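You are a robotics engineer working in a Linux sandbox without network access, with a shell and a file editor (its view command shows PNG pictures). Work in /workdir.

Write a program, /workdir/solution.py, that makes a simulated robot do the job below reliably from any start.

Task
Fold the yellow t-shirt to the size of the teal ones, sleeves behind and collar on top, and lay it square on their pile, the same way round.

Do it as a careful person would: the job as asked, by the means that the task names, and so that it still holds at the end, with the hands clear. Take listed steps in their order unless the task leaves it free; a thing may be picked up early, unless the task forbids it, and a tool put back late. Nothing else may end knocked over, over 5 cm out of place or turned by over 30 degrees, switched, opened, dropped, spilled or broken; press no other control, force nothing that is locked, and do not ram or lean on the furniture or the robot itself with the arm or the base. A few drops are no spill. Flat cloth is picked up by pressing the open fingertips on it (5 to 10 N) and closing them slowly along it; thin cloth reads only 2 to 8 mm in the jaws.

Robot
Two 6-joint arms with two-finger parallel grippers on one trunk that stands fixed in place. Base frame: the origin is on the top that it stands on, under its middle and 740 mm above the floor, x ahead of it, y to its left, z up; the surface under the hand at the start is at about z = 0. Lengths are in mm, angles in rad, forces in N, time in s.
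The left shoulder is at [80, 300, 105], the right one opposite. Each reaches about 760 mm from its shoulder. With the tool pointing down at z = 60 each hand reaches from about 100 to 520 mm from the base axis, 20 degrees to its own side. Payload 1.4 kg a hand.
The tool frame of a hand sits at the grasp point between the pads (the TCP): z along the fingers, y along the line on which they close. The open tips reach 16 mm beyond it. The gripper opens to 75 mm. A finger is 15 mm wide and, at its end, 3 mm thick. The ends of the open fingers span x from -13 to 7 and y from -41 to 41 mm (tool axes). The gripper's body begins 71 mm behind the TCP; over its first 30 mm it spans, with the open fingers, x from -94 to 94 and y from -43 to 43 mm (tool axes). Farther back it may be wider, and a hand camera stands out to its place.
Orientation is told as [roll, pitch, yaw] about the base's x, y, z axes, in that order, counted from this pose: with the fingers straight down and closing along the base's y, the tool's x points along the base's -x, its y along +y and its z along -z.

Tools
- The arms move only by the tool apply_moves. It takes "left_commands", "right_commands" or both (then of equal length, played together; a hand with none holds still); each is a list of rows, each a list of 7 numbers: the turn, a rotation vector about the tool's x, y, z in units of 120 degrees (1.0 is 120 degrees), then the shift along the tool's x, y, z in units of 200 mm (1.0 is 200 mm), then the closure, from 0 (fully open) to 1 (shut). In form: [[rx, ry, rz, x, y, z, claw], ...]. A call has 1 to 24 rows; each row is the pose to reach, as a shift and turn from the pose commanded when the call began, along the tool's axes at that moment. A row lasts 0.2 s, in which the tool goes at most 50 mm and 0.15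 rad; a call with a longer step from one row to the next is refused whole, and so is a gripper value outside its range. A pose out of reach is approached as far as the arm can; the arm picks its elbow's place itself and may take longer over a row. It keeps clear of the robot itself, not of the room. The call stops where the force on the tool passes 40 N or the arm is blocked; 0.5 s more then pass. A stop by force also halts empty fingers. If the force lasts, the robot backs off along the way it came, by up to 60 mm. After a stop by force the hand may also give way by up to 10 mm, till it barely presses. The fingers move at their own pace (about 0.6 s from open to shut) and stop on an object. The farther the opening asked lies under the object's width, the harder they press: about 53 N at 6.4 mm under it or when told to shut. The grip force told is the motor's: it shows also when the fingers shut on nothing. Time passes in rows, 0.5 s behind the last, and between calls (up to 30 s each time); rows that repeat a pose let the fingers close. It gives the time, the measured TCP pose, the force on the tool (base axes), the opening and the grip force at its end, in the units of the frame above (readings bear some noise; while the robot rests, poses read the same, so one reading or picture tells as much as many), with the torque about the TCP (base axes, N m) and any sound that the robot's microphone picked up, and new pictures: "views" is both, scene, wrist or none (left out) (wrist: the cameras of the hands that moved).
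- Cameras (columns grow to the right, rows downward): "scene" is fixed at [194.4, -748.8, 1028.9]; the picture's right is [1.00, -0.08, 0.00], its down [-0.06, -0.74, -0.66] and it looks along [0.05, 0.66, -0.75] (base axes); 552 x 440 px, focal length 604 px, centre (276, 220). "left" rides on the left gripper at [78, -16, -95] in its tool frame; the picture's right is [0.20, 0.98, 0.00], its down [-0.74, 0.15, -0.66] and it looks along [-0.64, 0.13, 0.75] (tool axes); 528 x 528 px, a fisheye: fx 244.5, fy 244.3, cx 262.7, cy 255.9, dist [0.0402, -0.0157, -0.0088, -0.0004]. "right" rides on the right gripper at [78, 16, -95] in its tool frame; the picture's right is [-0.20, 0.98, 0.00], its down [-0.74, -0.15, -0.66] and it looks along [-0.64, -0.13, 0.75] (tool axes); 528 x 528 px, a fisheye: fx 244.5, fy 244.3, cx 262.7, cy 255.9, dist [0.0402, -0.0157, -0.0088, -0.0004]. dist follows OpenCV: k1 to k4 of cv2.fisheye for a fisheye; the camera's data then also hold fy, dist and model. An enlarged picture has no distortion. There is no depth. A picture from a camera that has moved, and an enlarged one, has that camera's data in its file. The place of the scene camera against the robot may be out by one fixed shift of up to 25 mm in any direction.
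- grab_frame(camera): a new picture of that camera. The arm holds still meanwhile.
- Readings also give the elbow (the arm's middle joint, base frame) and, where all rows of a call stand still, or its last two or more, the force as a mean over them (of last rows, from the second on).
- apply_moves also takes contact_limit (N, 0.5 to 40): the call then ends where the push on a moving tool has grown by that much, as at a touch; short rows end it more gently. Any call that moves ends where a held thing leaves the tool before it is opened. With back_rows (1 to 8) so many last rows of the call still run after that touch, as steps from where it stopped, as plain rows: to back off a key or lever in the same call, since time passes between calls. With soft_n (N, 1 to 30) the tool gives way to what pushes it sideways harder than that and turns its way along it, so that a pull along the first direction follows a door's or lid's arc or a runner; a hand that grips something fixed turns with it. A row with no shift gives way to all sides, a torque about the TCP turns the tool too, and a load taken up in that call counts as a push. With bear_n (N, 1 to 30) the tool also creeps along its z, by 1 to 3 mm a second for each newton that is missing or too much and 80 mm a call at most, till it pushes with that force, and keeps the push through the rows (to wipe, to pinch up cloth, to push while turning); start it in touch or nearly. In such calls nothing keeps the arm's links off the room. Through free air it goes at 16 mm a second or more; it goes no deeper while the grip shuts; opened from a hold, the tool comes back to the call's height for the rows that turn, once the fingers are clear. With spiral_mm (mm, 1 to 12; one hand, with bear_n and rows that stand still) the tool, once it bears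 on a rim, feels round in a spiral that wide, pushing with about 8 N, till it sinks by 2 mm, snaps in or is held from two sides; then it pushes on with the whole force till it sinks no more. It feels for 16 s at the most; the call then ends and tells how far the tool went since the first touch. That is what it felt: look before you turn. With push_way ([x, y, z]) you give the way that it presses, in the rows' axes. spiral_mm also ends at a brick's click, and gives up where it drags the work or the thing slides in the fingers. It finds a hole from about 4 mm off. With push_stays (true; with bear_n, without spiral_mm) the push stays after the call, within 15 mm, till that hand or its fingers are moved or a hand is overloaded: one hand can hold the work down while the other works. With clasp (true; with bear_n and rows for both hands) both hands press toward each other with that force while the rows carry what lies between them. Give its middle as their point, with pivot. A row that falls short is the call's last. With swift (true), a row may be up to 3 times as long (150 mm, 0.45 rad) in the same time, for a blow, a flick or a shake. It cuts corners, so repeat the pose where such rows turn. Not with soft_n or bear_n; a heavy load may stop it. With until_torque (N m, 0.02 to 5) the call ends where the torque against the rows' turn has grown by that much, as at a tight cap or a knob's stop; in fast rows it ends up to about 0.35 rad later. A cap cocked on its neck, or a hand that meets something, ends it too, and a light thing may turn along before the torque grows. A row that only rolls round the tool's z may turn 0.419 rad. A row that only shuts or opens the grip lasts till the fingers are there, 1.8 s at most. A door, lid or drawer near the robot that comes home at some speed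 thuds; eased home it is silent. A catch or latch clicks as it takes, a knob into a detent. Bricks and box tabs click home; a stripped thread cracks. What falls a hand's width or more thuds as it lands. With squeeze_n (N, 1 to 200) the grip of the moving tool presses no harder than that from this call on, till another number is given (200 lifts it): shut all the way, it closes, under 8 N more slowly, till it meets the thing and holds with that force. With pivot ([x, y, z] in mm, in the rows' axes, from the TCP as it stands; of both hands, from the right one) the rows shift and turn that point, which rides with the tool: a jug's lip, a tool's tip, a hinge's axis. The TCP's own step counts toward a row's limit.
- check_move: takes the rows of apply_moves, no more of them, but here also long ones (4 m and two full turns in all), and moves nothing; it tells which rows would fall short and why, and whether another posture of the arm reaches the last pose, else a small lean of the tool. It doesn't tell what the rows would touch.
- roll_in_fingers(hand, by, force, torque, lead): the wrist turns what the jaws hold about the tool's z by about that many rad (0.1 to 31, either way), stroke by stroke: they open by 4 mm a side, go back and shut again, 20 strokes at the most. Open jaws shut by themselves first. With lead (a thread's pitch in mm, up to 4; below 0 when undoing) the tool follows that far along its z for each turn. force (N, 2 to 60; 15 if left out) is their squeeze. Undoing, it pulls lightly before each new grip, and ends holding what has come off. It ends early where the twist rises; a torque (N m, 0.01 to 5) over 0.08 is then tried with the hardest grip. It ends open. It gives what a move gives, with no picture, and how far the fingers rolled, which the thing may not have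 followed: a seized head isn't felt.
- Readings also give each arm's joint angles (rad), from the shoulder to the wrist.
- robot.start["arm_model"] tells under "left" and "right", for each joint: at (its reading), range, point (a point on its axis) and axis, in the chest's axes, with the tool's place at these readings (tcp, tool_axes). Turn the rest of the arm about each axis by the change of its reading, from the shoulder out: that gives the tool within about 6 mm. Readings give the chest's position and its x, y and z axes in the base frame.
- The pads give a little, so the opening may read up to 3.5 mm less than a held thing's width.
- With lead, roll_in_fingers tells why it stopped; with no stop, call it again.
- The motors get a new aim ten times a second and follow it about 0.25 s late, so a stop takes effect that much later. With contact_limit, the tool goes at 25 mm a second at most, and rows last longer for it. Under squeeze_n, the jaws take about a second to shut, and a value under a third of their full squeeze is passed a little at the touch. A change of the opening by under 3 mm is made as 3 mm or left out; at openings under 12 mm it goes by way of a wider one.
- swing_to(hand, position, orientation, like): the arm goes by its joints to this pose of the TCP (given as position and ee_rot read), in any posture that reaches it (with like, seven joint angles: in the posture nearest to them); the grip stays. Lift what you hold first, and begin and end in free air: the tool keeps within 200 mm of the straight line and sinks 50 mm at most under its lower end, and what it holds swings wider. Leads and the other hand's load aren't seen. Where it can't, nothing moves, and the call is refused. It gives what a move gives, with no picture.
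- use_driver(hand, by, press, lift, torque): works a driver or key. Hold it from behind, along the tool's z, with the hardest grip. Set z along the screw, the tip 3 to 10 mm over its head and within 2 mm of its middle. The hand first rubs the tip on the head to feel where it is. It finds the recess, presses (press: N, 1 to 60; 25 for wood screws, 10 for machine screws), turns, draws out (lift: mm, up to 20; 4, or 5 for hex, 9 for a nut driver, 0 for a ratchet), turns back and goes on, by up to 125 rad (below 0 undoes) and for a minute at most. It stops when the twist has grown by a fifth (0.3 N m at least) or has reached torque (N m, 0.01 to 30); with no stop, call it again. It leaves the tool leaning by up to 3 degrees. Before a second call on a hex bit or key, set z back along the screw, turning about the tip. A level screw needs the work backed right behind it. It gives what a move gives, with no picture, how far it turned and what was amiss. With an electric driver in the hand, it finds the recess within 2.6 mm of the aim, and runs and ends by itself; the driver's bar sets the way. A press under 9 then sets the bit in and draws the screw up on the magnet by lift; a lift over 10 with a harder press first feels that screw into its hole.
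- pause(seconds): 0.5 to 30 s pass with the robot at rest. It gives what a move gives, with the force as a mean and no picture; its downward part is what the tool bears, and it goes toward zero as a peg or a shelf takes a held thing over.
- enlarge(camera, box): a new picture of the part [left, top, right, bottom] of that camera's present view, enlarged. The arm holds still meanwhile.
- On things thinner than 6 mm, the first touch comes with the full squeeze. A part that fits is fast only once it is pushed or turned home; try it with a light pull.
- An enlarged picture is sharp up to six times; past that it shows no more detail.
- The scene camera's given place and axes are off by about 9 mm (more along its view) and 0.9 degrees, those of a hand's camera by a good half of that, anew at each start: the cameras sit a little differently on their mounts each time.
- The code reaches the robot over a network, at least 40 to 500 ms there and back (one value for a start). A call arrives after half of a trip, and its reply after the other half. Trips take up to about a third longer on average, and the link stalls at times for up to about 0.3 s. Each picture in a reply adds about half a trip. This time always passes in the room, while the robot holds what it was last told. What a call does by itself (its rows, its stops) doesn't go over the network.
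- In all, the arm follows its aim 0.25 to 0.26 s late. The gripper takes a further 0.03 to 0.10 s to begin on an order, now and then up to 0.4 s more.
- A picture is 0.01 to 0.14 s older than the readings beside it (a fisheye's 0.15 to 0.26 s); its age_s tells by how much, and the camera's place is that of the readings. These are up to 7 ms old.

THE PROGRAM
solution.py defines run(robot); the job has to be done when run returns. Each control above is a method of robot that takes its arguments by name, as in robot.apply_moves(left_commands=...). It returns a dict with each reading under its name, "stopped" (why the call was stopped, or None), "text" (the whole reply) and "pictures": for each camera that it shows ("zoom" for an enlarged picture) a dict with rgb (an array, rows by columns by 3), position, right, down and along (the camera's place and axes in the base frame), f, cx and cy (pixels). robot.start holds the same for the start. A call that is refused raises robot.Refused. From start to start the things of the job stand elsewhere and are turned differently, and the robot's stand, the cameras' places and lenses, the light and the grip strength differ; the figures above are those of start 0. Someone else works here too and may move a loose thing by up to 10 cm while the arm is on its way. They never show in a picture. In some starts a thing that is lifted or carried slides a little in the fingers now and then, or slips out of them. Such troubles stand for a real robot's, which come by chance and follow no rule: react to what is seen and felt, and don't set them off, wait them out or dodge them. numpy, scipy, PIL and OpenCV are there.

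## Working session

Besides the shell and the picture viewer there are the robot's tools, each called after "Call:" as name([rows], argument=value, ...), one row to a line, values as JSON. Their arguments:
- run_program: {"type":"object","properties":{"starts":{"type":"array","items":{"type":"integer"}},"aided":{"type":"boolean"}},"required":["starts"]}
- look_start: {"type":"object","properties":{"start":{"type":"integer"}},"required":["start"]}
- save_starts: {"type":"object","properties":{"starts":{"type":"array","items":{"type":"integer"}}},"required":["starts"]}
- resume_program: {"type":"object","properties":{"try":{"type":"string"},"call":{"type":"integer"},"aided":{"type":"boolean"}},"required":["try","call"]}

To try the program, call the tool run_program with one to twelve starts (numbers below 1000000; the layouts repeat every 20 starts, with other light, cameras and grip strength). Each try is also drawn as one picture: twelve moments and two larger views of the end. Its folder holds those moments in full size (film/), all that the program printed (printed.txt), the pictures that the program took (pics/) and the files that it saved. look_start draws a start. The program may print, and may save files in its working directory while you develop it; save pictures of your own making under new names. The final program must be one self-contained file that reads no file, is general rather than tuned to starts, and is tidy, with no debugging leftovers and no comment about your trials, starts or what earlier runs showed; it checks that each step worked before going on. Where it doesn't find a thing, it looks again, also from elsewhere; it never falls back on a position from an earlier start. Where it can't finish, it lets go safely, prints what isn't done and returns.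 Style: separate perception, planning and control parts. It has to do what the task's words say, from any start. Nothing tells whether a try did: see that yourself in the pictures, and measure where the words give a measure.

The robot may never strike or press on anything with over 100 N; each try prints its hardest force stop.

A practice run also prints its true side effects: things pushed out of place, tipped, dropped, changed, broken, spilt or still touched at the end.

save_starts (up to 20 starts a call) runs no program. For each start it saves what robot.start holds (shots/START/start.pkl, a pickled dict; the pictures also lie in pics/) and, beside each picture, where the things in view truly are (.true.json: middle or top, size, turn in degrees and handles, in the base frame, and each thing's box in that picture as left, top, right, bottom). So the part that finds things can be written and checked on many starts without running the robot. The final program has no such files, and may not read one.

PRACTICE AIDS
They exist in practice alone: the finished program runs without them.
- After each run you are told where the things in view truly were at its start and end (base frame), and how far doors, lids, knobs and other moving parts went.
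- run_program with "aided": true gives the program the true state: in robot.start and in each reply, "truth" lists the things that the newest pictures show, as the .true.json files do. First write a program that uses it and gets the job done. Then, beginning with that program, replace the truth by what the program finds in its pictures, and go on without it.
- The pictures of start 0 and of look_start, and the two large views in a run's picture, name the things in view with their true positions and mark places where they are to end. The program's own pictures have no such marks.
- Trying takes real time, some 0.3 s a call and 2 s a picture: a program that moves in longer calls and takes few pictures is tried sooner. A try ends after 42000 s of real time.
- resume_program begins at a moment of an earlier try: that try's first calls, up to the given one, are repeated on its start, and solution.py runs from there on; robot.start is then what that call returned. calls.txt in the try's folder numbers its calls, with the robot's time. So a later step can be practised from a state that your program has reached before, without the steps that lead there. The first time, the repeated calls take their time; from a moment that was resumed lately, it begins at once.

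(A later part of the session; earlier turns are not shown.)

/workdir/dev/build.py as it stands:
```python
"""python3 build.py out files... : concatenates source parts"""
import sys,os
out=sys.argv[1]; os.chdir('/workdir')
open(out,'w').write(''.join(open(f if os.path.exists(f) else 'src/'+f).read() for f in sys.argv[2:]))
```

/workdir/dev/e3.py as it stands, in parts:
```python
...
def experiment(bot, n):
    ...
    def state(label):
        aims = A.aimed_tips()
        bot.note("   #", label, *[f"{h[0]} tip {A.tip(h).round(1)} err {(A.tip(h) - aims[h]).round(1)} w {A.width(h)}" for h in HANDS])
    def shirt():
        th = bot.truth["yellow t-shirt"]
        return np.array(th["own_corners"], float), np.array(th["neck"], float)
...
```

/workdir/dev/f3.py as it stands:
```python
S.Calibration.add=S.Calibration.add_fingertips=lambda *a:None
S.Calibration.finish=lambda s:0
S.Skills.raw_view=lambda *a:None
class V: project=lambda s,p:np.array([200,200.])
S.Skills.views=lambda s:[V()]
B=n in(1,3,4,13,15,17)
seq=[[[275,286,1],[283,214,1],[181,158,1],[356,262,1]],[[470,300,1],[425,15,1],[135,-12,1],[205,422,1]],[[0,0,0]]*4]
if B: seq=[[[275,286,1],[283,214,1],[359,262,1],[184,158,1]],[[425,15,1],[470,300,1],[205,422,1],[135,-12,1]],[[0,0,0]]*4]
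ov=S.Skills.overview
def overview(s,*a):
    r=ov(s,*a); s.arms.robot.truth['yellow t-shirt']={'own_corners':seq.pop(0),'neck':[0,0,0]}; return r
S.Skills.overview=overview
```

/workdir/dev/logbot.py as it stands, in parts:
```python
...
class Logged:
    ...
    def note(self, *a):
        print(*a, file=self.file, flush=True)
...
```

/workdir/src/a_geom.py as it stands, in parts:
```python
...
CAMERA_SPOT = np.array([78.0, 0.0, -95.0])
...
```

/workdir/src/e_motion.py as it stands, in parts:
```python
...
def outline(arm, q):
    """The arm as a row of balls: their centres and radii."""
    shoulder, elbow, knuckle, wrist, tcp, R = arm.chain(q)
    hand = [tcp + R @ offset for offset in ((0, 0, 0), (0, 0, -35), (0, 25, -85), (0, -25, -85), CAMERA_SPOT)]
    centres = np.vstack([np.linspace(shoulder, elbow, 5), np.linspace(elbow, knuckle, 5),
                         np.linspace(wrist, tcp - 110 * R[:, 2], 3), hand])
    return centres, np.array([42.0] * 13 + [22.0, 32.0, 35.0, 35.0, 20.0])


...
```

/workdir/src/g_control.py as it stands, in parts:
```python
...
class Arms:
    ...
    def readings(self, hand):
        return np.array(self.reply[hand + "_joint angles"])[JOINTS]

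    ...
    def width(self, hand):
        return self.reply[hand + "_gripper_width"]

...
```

```bash
cd /workdir/dev; python3 - <<'E'
import re
p='/workdir/src/e_motion.py'; s=open(p).read()
s=s.replace("""    hand = [tcp + R @ offset for offset in ((0, 0, 0), (0, 0, -35), (0, 25, -85), (0, -25, -85), CAMERA_SPOT)]
    centres = np.vstack([np.linspace(shoulder, elbow, 5), np.linspace(elbow, knuckle, 5),
                         np.linspace(wrist, tcp - 110 * R[:, 2], 3), hand])""","""    hand = [tcp + R @ offset for offset in ((-5, 0, 0), (-15, 0, -35), (-60, 0, -90), (-15, 0, -85), CAMERA_SPOT)]
    centres = np.vstack([np.linspace(shoulder, elbow, 5), np.linspace(elbow, knuckle, 5),
                         np.linspace(wrist, wrist + 60 * R[:, 2], 3), hand])""")
open(p,'w').write(s)
p='e3.py'; s=open(p).read()
s=s.replace("""w {A.width(h)}" for h in HANDS])
""","""w {A.width(h)}" for h in HANDS])
        bot.note("   q", *[f"{A.sent[h].round(4).tolist()} {A.readings(h).tolist()}" for h in HANDS])
""",1)
open(p,'w').write(s)
E
python3 build.py solution.py a_geom.py b_calib.py e_motion.py g_control.py h_skills.py dev/logbot.py dev/e3.py; for n in 0 2 5 9 10 1 3 4 13 15 17; do echo == $n; python3 fake.py $n f3.py | grep -E 'Trace|Troub|Error|gap (-|[0-9] |[0-4][0-9] )|strain (0\.0[1-9]|0\.[1-9]|[1-9])|pole (-|[0-9] |1[0-9] )|bodyz (-|[0-9] |1[0-9] )'; done; python3 fake.py 10 f3.py | tail -22 | grep -v '  q'
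```

```text
== 0
16  rows 11 t=34.4 | l [356.0, 262.0, 63.0]  | r [179.6, 157.3, 62.9]    @@ gap 22 pole 127 tipz 47 bodyz 113 strain 0.00
17  rows 12 t=37.6 | l [354.4, 264.7, 7.6]  | r [179.6, 150.6, -3.2]    @@ gap 21 pole 95 tipz -24 bodyz 42 strain 0.00
18  rows 18 t=42.0 | l [474.4, 387.1, 371.2]  | r [443.6, -56.3, 369.6]    @@ gap 21 pole 105 tipz 2 bodyz 68 strain 0.00
== 2
14  rows 11 t=34.4 | l [356.0, 262.0, 63.0]  | r [179.6, 157.2, 62.9]    @@ gap 21 pole 124 tipz 47 bodyz 113 strain 0.00
15  rows 12 t=37.6 | l [354.4, 264.7, 7.6]  | r [179.6, 150.7, -3.2]    @@ gap 21 pole 92 tipz -24 bodyz 42 strain 0.00
16  rows 19 t=42.2 | l [475.6, 401.7, 371.2]  | r [442.6, -70.9, 369.9]    @@ gap 20 pole 102 tipz 2 bodyz 68 strain 0.00
24  rows 20 t=74.2 | l [361.5, 264.2, 516.8]  | r [296.0, 71.6, 471.8]    @@ gap 128 pole 201 tipz 20 bodyz 78 strain 0.04
== 5
14  rows 11 t=34.4 | l [362.9, 266.1, 63.0]  | r [172.7, 153.1, 62.9]    @@ gap 37 pole 118 tipz 47 bodyz 113 strain 0.00
15  rows 12 t=37.6 | l [361.2, 268.7, 7.3]  | r [172.8, 146.6, -2.8]    @@ gap 37 pole 85 tipz -24 bodyz 43 strain 0.00
16  rows 18 t=42.0 | l [473.8, 377.4, 371.3]  | r [444.4, -46.6, 369.5]    @@ gap 36 pole 95 tipz 2 bodyz 68 strain 0.00
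24  rows 20 t=74.6 | l [361.2, 263.8, 516.8]  | r [295.7, 71.4, 471.7]    @@ gap 129 pole 201 tipz 20 bodyz 78 strain 0.04
== 9
14  rows 11 t=34.4 | l [356.0, 262.0, 63.0]  | r [179.6, 157.3, 62.9]    @@ gap 22 pole 127 tipz 47 bodyz 113 strain 0.00
15  rows 12 t=37.6 | l [354.4, 264.7, 7.6]  | r [179.6, 150.6, -3.2]    @@ gap 21 pole 95 tipz -24 bodyz 42 strain 0.00
16  rows 19 t=42.2 | l [476.4, 416.2, 370.9]  | r [441.4, -85.5, 369.9]    @@ gap 21 pole 105 tipz 2 bodyz 68 strain 0.00
24  rows 20 t=74.6 | l [361.4, 264.0, 516.8]  | r [295.8, 71.6, 471.8]    @@ gap 127 pole 199 tipz 20 bodyz 79 strain 0.01
== 10
14  rows 11 t=34.4 | l [356.0, 262.0, 63.0]  | r [179.6, 157.3, 62.9]    @@ gap 22 pole 127 tipz 47 bodyz 113 strain 0.00
15  rows 12 t=37.6 | l [354.4, 264.7, 7.6]  | r [179.6, 150.6, -3.2]    @@ gap 21 pole 95 tipz -24 bodyz 42 strain 0.00
16  rows 19 t=42.2 | l [474.8, 392.0, 371.2]  | r [443.4, -61.1, 369.9]    @@ gap 21 pole 105 tipz 2 bodyz 68 strain 0.00
21  rows 17 t=62.2 | l [417.4, 271.1, 496.2]  | r [317.4, -21.2, 494.2]    @@ gap 111 pole 207 tipz 2 bodyz 68 strain 0.02
== 1
16  rows 11 t=34.4 | l [359.0, 262.0, 63.0]  | r [181.9, 156.8, 62.8]    @@ gap 27 pole 119 tipz 47 bodyz 113 strain 0.00
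17  rows 12 t=37.6 | l [357.4, 264.7, 7.4]  | r [180.8, 148.7, -3.4]    @@ gap 27 pole 87 tipz -24 bodyz 42 strain 0.00
18  rows 18 t=42.0 | l [474.4, 387.1, 371.2]  | r [443.8, -56.2, 369.8]    @@ gap 26 pole 98 tipz 2 bodyz 68 strain 0.00
== 3
14  rows 11 t=34.4 | l [359.0, 262.0, 63.0]  | r [181.9, 156.8, 62.8]    @@ gap 27 pole 119 tipz 47 bodyz 113 strain 0.00
15  rows 12 t=37.6 | l [357.4, 264.7, 7.4]  | r [180.8, 148.7, -3.4]    @@ gap 27 pole 87 tipz -24 bodyz 42 strain 0.00
16  rows 19 t=42.2 | l [475.6, 401.7, 371.2]  | r [442.6, -70.9, 369.8]    @@ gap 26 pole 98 tipz 2 bodyz 68 strain 0.00
23  rows 19 t=72.6 | l [361.4, 264.1, 516.9]  | r [295.9, 71.6, 471.8]    @@ gap 78 pole 63 tipz 12 bodyz 78 strain 0.01
== 4
14  rows 11 t=34.4 | l [365.9, 266.1, 63.0]  | r [175.7, 153.1, 62.9]    @@ gap 37 pole 119 tipz 47 bodyz 113 strain 0.00
15  rows 12 t=37.6 | l [364.2, 268.7, 7.1]  | r [175.7, 146.6, -2.8]    @@ gap 37 pole 87 tipz -24 bodyz 43 strain 0.00
16  rows 18 t=42.0 | l [473.7, 377.4, 371.3]  | r [444.4, -46.6, 369.5]    @@ gap 36 pole 97 tipz 2 bodyz 68 strain 0.00
23  rows 19 t=73.0 | l [361.4, 264.2, 516.8]  | r [296.0, 71.6, 471.8]    @@ gap 78 pole 63 tipz 12 bodyz 78 strain 0.01
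== 13
14  rows 11 t=34.4 | l [359.0, 262.0, 63.0]  | r [181.9, 156.8, 62.8]    @@ gap 27 pole 119 tipz 47 bodyz 113 strain 0.00
15  rows 12 t=37.6 | l [357.3, 264.7, 7.4]  | r [180.8, 148.7, -3.4]    @@ gap 27 pole 87 tipz -24 bodyz 42 strain 0.00
16  rows 19 t=42.2 | l [476.4, 416.2, 370.9]  | r [441.3, -85.6, 369.8]    @@ gap 26 pole 98 tipz 2 bodyz 68 strain 0.00
22  rows 23 t=68.4 | l [186.1, 381.2, 28.0]  | r [113.9, 98.5, 28.0]    @@ gap 86 pole 61 tipz 12 bodyz 78 strain 0.02
23  rows 19 t=73.0 | l [361.2, 264.0, 516.9]  | r [295.6, 71.6, 472.0]    @@ gap 83 pole 61 tipz 12 bodyz 78 strain 0.01
== 15
14  rows 11 t=34.4 | l [365.9, 266.1, 63.0]  | r [175.7, 153.1, 62.9]    @@ gap 37 pole 119 tipz 47 bodyz 113 strain 0.00
15  rows 12 t=37.6 | l [364.2, 268.7, 7.1]  | r [175.8, 146.6, -2.8]    @@ gap 37 pole 87 tipz -24 bodyz 43 strain 0.00
16  rows 18 t=42.0 | l [475.6, 401.7, 371.2]  | r [442.6, -70.9, 369.9]    @@ gap 36 pole 97 tipz 2 bodyz 68 strain 0.00
== 17
14  rows 11 t=34.4 | l [359.0, 262.0, 63.0]  | r [181.9, 156.8, 62.8]    @@ gap 27 pole 119 tipz 47 bodyz 113 strain 0.00
15  rows 12 t=37.6 | l [357.3, 264.7, 7.4]  | r [180.8, 148.7, -3.4]    @@ gap 27 pole 87 tipz -24 bodyz 42 strain 0.00
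16  rows 18 t=42.0 | l [474.8, 392.0, 371.2]  | r [443.4, -61.1, 369.8]    @@ gap 26 pole 98 tipz 2 bodyz 68 strain 0.00
21  rows 17 t=62.0 | l [417.4, 271.1, 496.2]  | r [317.4, -21.2, 494.2]    @@ gap 111 pole 207 tipz 2 bodyz 68 strain 0.02
   # laid l tip [204.9 419.7  12. ] err [0.1 0.  0. ] w 3 r tip [135.3  -9.7  12. ] err [0.1 0.  0. ] w 3
18  rows 19 t=51.4 | l [361.3, 264.1, 516.9]  | r [295.9, 71.5, 471.9]    @@ gap 153 pole 64 tipz 12 bodyz 78 strain 0.00
   # hem l [470. 300.   2.] want -0.16 yaw/lean (1.4141944498128811, array([0., 0.])) r [425.  15.   2.] want -0.16 yaw/lean (1.4141944498128811, array([0.02, 0.15]))
19  rows 13 t=54.8 | l [470.0, 300.0, 63.0]  | r [424.6, 12.6, 62.8]    @@ gap 112 pole 206 tipz 47 bodyz 113 strain 0.00
   # hover l tip [470.1 300.   47. ] err [ 0.1  0.  -0. ] w 36.0 r tip [425.1  15.   47. ] err [ 0.1  0.  -0. ] w 36.0
20  rows 12 t=58.0 | l [462.6, 303.8, 0.6]  | r [418.0, 8.1, -3.9]    @@ gap 111 pole 206 tipz -25 bodyz 42 strain 0.00
   # pinched l tip [462.  304.2 -15.3] err [ -8.    4.2 -17.3] w 3 r tip [417.8  10.  -19.8] err [ -7.2  -5.  -21.8] w 3
21  rows 17 t=62.2 | l [417.4, 271.1, 496.2]  | r [317.4, -21.2, 494.2]    @@ gap 111 pole 207 tipz 2 bodyz 68 strain 0.02
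   # hanging by hem l tip [432.2 269.9 490. ] err [ 0.1  0.  -0. ] w 3 r tip [328.   -9.9 490. ] err [ 0.1 -0.   0. ] w 3
22  rows 13 t=65.6 | l [484.8, -18.1, 490.7]  | r [194.4, -85.1, 495.4]    @@ gap 155 pole 213 tipz 490 bodyz 308 strain 0.00
   # turned l tip [497.7 -27.7 490. ] err [ 0.1  0.  -0. ] w 3 r tip [202.5 -72.3 490. ] err [ 0.1 -0.   0. ] w 3
23  rows 14 t=69.2 | l [470.7, -26.0, 27.5]  | r [184.6, -54.7, 27.6]    @@ gap 79 pole 79 tipz 12 bodyz 77 strain 0.00
   # laid l tip [473.9 -28.5  12. ] err [ 0.1  0.  -0. ] w 3 r tip [186.3 -51.5  12. ] err [ 0.1 -0.   0. ] w 3
24  rows 17 t=73.4 | l [361.3, 264.1, 516.9]  | r [295.9, 71.5, 471.9]    @@ gap 91 pole 79 tipz 12 bodyz 77 strain 0.00
25 pause rows 0 t=73.4 | l [361.3, 264.1, 516.9]  | r [295.9, 71.5, 471.9] 
26 pause rows 0 t=73.4 | l [361.3, 264.1, 516.9]  | r [295.9, 71.5, 471.9] 
```

Call:
run_program(starts=[0,2,5,8,9,10,1,3,4,13,15,17], aided=true)

```text
start 0: the program ran to its end; ended at 91 s after 28 calls; force stops 0; side effects: none; picture: runs/006_start0/film.png
truly, at the start (base frame, mm): yellow t-shirt middle [279.0, 207.0, 32.0], its own corners (two of the hem, then the upper outer ends) [[275.0, 286.0, 1.0], [283.0, 214.0, 1.0], [181.0, 158.0, 1.0], [356.0, 262.0, 1.0]], the middle of its top edge [257.0, 123.0, 5.0], 20% lying open; folded teal t-shirt middle [308.0, -191.0, 40.0], turned 91.0 degrees; folded teal t-shirt middle [298.0, -195.0, 19.0], turned 89.0 degrees; white board middle [303.0, -195.0, 5.0], turned 90.0 degrees
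truly, at the end (base frame, mm): yellow t-shirt middle [273.0, 173.0, 9.0], its own corners (two of the hem, then the upper outer ends) [[499.0, 272.0, 6.0], [399.0, -34.0, 5.0], [127.0, -4.0, 13.0], [215.0, 401.0, 13.0]], the middle of its top edge [289.0, 174.0, 6.0], 65% lying open; folded teal t-shirt middle [308.0, -191.0, 40.0], turned 91.0 degrees; folded teal t-shirt middle [298.0, -195.0, 19.0], turned 89.0 degrees; white board middle [303.0, -195.0, 5.0], turned 90.0 degrees
sim 28 calls, real 1100

start 2: the program ran to its end; ended at 82 s after 26 calls; force stops 0; side effects: none; picture: runs/006_start2/film.png
truly, at the start (base frame, mm): yellow t-shirt middle [279.0, 207.0, 32.0], its own corners (two of the hem, then the upper outer ends) [[275.0, 286.0, 1.0], [283.0, 214.0, 1.0], [181.0, 158.0, 1.0], [356.0, 262.0, 1.0]], the middle of its top edge [257.0, 123.0, 5.0], 20% lying open; folded teal t-shirt middle [336.0, -184.0, 40.0], turned 87.0 degrees; folded teal t-shirt middle [326.0, -184.0, 19.0], turned 85.0 degrees; white board middle [331.0, -188.0, 5.0], turned 86.0 degrees
truly, at the end (base frame, mm): yellow t-shirt middle [320.0, 203.0, 12.0], its own corners (two of the hem, then the upper outer ends) [[278.0, 412.0, 2.0], [484.0, 372.0, 3.0], [513.0, 108.0, 5.0], [232.0, 153.0, 2.0]], the middle of its top edge [284.0, 183.0, 28.0], 57% lying open
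sim 26 calls, real 1244

start 5: the program ran to its end; ended at 83 s after 26 calls; force stops 0; side effects: none; picture: runs/006_start5/film.png
truly, at the start (base frame, mm): yellow t-shirt middle [279.0, 207.0, 32.0], its own corners (two of the hem, then the upper outer ends) [[275.0, 286.0, 1.0], [283.0, 214.0, 1.0], [181.0, 158.0, 1.0], [356.0, 262.0, 1.0]], the middle of its top edge [257.0, 123.0, 5.0], 20% lying open; folded teal t-shirt middle [334.0, -180.0, 40.0], turned 103.0 degrees; folded teal t-shirt middle [324.0, -192.0, 19.0], turned 101.0 degrees; white board middle [330.0, -185.0, 5.0], turned 102.0 degrees
truly, at the end (base frame, mm): yellow t-shirt middle [281.0, 187.0, 8.0], its own corners (two of the hem, then the upper outer ends) [[499.0, 311.0, 5.0], [429.0, -9.0, 5.0], [140.0, 11.0, 8.0], [209.0, 399.0, 5.0]], the middle of its top edge [309.0, 178.0, 8.0], 66% lying open; folded teal t-shirt middle [334.0, -180.0, 40.0], turned 103.0 degrees; folded teal t-shirt middle [324.0, -192.0, 19.0], turned 101.0 degrees; white board middle [330.0, -185.0, 5.0], turned 102.0 degrees
sim 26 calls, real 967

start 8: the program ran to its end; ended at 86 s after 26 calls; force stops 0; side effects: none; picture: runs/006_start8/film.png
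truly, at the start (base frame, mm): yellow t-shirt middle [279.0, 207.0, 32.0], its own corners (two of the hem, then the upper outer ends) [[275.0, 286.0, 1.0], [283.0, 214.0, 1.0], [181.0, 158.0, 1.0], [356.0, 262.0, 1.0]], the middle of its top edge [257.0, 123.0, 5.0], 20% lying open; folded teal t-shirt middle [313.0, -188.0, 40.0], turned 86.0 degrees; folded teal t-shirt middle [303.0, -187.0, 19.0], turned 84.0 degrees; white board middle [308.0, -192.0, 5.0], turned 85.0 degrees
truly, at the end (base frame, mm): yellow t-shirt middle [330.0, 187.0, 8.0], its own corners (two of the hem, then the upper outer ends) [[246.0, 354.0, 2.0], [468.0, 389.0, 4.0], [523.0, 101.0, -10.0], [134.0, 79.0, 13.0]], the middle of its top edge [332.0, 208.0, 7.0], 62% lying open
sim 26 calls, real 1317

start 9: the program ran to its end; ended at 65 s after 26 calls; force stops 0; side effects: none; picture: runs/006_start9/film.png
truly, at the start (base frame, mm): yellow t-shirt middle [279.0, 207.0, 32.0], its own corners (two of the hem, then the upper outer ends) [[275.0, 286.0, 1.0], [283.0, 214.0, 1.0], [181.0, 158.0, 1.0], [356.0, 262.0, 1.0]], the middle of its top edge [257.0, 123.0, 5.0], 20% lying open; folded teal t-shirt middle [319.0, -181.0, 40.0], turned 83.0 degrees; folded teal t-shirt middle [309.0, -177.0, 19.0], turned 80.0 degrees; white board middle [314.0, -185.0, 5.0], turned 82.0 degrees
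truly, at the end (base frame, mm): yellow t-shirt middle [254.0, 196.0, 7.0], its own corners (two of the hem, then the upper outer ends) [[482.0, 286.0, 5.0], [385.0, -18.0, 5.0], [140.0, 1.0, 9.0], [225.0, 427.0, 10.0]], the middle of its top edge [268.0, 204.0, 6.0], 69% lying open; folded teal t-shirt middle [319.0, -181.0, 40.0], turned 83.0 degrees; folded teal t-shirt middle [309.0, -177.0, 19.0], turned 80.0 degrees; white board middle [314.0, -185.0, 5.0], turned 82.0 degrees
sim 26 calls, real 923

start 10: the program ran to its end; ended at 76 s after 26 calls; force stops 0; side effects: none; picture: runs/006_start10/film.png
truly, at the start (base frame, mm): yellow t-shirt middle [279.0, 207.0, 32.0], its own corners (two of the hem, then the upper outer ends) [[275.0, 286.0, 1.0], [283.0, 214.0, 1.0], [181.0, 158.0, 1.0], [356.0, 262.0, 1.0]], the middle of its top edge [257.0, 123.0, 5.0], 20% lying open; folded teal t-shirt middle [301.0, -189.0, 40.0], turned 77.0 degrees; folded teal t-shirt middle [291.0, -188.0, 19.0], turned 74.0 degrees; white board middle [295.0, -192.0, 5.0], turned 75.0 degrees
truly, at the end (base frame, mm): yellow t-shirt middle [285.0, 159.0, 7.0], its own corners (two of the hem, then the upper outer ends) [[517.0, 247.0, 1.0], [407.0, -57.0, 3.0], [163.0, -38.0, 9.0], [251.0, 403.0, 4.0]], the middle of its top edge [301.0, 169.0, 6.0], 69% lying open
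sim 26 calls, real 1033

start 1: the program ran to its end; ended at 73 s after 27 calls; force stops 0; side effects: none; picture: runs/006_start1/film.png
truly, at the start (base frame, mm): yellow t-shirt middle [261.0, 213.0, 32.0], its own corners (two of the hem, then the upper outer ends) [[265.0, 134.0, 1.0], [257.0, 206.0, 1.0], [359.0, 262.0, 1.0], [184.0, 158.0, 1.0]], the middle of its top edge [283.0, 297.0, 5.0], 20% lying open; folded teal t-shirt middle [346.0, -173.0, 40.0], turned 95.0 degrees; folded teal t-shirt middle [334.0, -181.0, 19.0], turned 93.0 degrees; white board middle [341.0, -178.0, 5.0], turned 94.0 degrees
truly, at the end (base frame, mm): yellow t-shirt middle [243.0, 182.0, 7.0], its own corners (two of the hem, then the upper outer ends) [[406.0, -4.0, 2.0], [451.0, 298.0, 12.0], [206.0, 419.0, 9.0], [124.0, 20.0, 17.0]], the middle of its top edge [259.0, 181.0, 2.0], 67% lying open; folded teal t-shirt middle [346.0, -173.0, 40.0], turned 95.0 degrees; folded teal t-shirt middle [334.0, -181.0, 19.0], turned 93.0 degrees; white board middle [341.0, -178.0, 5.0], turned 94.0 degrees
sim 27 calls, real 1092

start 3: the program ran to its end; ended at 94 s after 25 calls; force stops 0; side effects: none; picture: runs/006_start3/film.png
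truly, at the start (base frame, mm): yellow t-shirt middle [261.0, 213.0, 32.0], its own corners (two of the hem, then the upper outer ends) [[265.0, 134.0, 1.0], [257.0, 206.0, 1.0], [359.0, 262.0, 1.0], [184.0, 158.0, 1.0]], the middle of its top edge [283.0, 297.0, 5.0], 20% lying open; folded teal t-shirt middle [308.0, -176.0, 40.0], turned 92.0 degrees; folded teal t-shirt middle [298.0, -181.0, 19.0], turned 90.0 degrees; white board middle [303.0, -181.0, 5.0], turned 91.0 degrees
truly, at the end (base frame, mm): yellow t-shirt middle [303.0, 187.0, 7.0], its own corners (two of the hem, then the upper outer ends) [[173.0, 402.0, 10.0], [474.0, 397.0, 2.0], [348.0, 148.0, 10.0], [98.0, 95.0, 11.0]], the middle of its top edge [331.0, 4.0, 2.0], 82% lying open
sim 25 calls, real 1554

start 4: the program ran to its end; ended at 69 s after 25 calls; force stops 0; side effects: none; picture: runs/006_start4/film.png
truly, at the start (base frame, mm): yellow t-shirt middle [261.0, 213.0, 32.0], its own corners (two of the hem, then the upper outer ends) [[265.0, 134.0, 1.0], [257.0, 206.0, 1.0], [359.0, 262.0, 1.0], [184.0, 158.0, 1.0]], the middle of its top edge [283.0, 297.0, 5.0], 20% lying open; folded teal t-shirt middle [335.0, -178.0, 40.0], turned 83.0 degrees; folded teal t-shirt middle [325.0, -174.0, 19.0], turned 81.0 degrees; white board middle [329.0, -182.0, 5.0], turned 82.0 degrees
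truly, at the end (base frame, mm): yellow t-shirt middle [308.0, 174.0, 9.0], its own corners (two of the hem, then the upper outer ends) [[462.0, -25.0, 2.0], [531.0, 276.0, -8.0], [220.0, 405.0, 2.0], [150.0, 1.0, 2.0]], the middle of its top edge [274.0, 204.0, 2.0], 71% lying open; folded teal t-shirt middle [335.0, -178.0, 40.0], turned 83.0 degrees; folded teal t-shirt middle [325.0, -174.0, 19.0], turned 81.0 degrees; white board middle [329.0, -182.0, 5.0], turned 82.0 degrees
sim 25 calls, real 896

start 13: the program ran to its end; ended at 76 s after 25 calls; force stops 0; side effects: none; picture: runs/006_start13/film.png
truly, at the start (base frame, mm): yellow t-shirt middle [261.0, 213.0, 32.0], its own corners (two of the hem, then the upper outer ends) [[265.0, 134.0, 1.0], [257.0, 206.0, 1.0], [359.0, 262.0, 1.0], [184.0, 158.0, 1.0]], the middle of its top edge [283.0, 297.0, 5.0], 20% lying open; folded teal t-shirt middle [289.0, -183.0, 40.0], turned 86.0 degrees; folded teal t-shirt middle [279.0, -182.0, 19.0], turned 83.0 degrees; white board middle [283.0, -187.0, 5.0], turned 84.0 degrees
truly, at the end (base frame, mm): yellow t-shirt middle [324.0, 172.0, 6.0], its own corners (two of the hem, then the upper outer ends) [[170.0, 352.0, 10.0], [491.0, 339.0, 5.0], [524.0, 115.0, -41.0], [134.0, 103.0, 15.0]], the middle of its top edge [330.0, 219.0, 6.0], 64% lying open
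sim 25 calls, real 1340

start 15: the program ran to its end; ended at 76 s after 25 calls; force stops 0; side effects: none; picture: runs/006_start15/film.png
truly, at the start (base frame, mm): yellow t-shirt middle [261.0, 213.0, 32.0], its own corners (two of the hem, then the upper outer ends) [[265.0, 134.0, 1.0], [257.0, 206.0, 1.0], [359.0, 262.0, 1.0], [184.0, 158.0, 1.0]], the middle of its top edge [283.0, 297.0, 5.0], 20% lying open; folded teal t-shirt middle [306.0, -192.0, 40.0], turned 86.0 degrees; folded teal t-shirt middle [296.0, -191.0, 19.0], turned 83.0 degrees; white board middle [301.0, -196.0, 5.0], turned 85.0 degrees
truly, at the end (base frame, mm): yellow t-shirt middle [322.0, 87.0, 18.0], its own corners (two of the hem, then the upper outer ends) [[390.0, -48.0, 2.0], [402.0, 141.0, 1.0], [243.0, 77.0, 1.0], [119.0, 75.0, 5.0]], the middle of its top edge [351.0, 19.0, 5.0], 32% lying open
sim 25 calls, real 1316

start 17: the program ran to its end; ended at 85 s after 26 calls; force stops 0; side effects: none; picture: runs/006_start17/film.png
truly, at the start (base frame, mm): yellow t-shirt middle [261.0, 213.0, 32.0], its own corners (two of the hem, then the upper outer ends) [[265.0, 134.0, 1.0], [257.0, 206.0, 1.0], [359.0, 262.0, 1.0], [184.0, 158.0, 1.0]], the middle of its top edge [283.0, 297.0, 5.0], 20% lying open; folded teal t-shirt middle [333.0, -177.0, 40.0], turned 91.0 degrees; folded teal t-shirt middle [323.0, -181.0, 19.0], turned 89.0 degrees; white board middle [328.0, -181.0, 5.0], turned 90.0 degrees
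truly, at the end (base frame, mm): yellow t-shirt middle [330.0, 113.0, 10.0], its own corners (two of the hem, then the upper outer ends) [[175.0, -59.0, 3.0], [486.0, -36.0, 14.0], [500.0, 223.0, 1.0], [180.0, 163.0, 13.0]], the middle of its top edge [349.0, 37.0, 2.0], 54% lying open
sim 26 calls, real 1412
```

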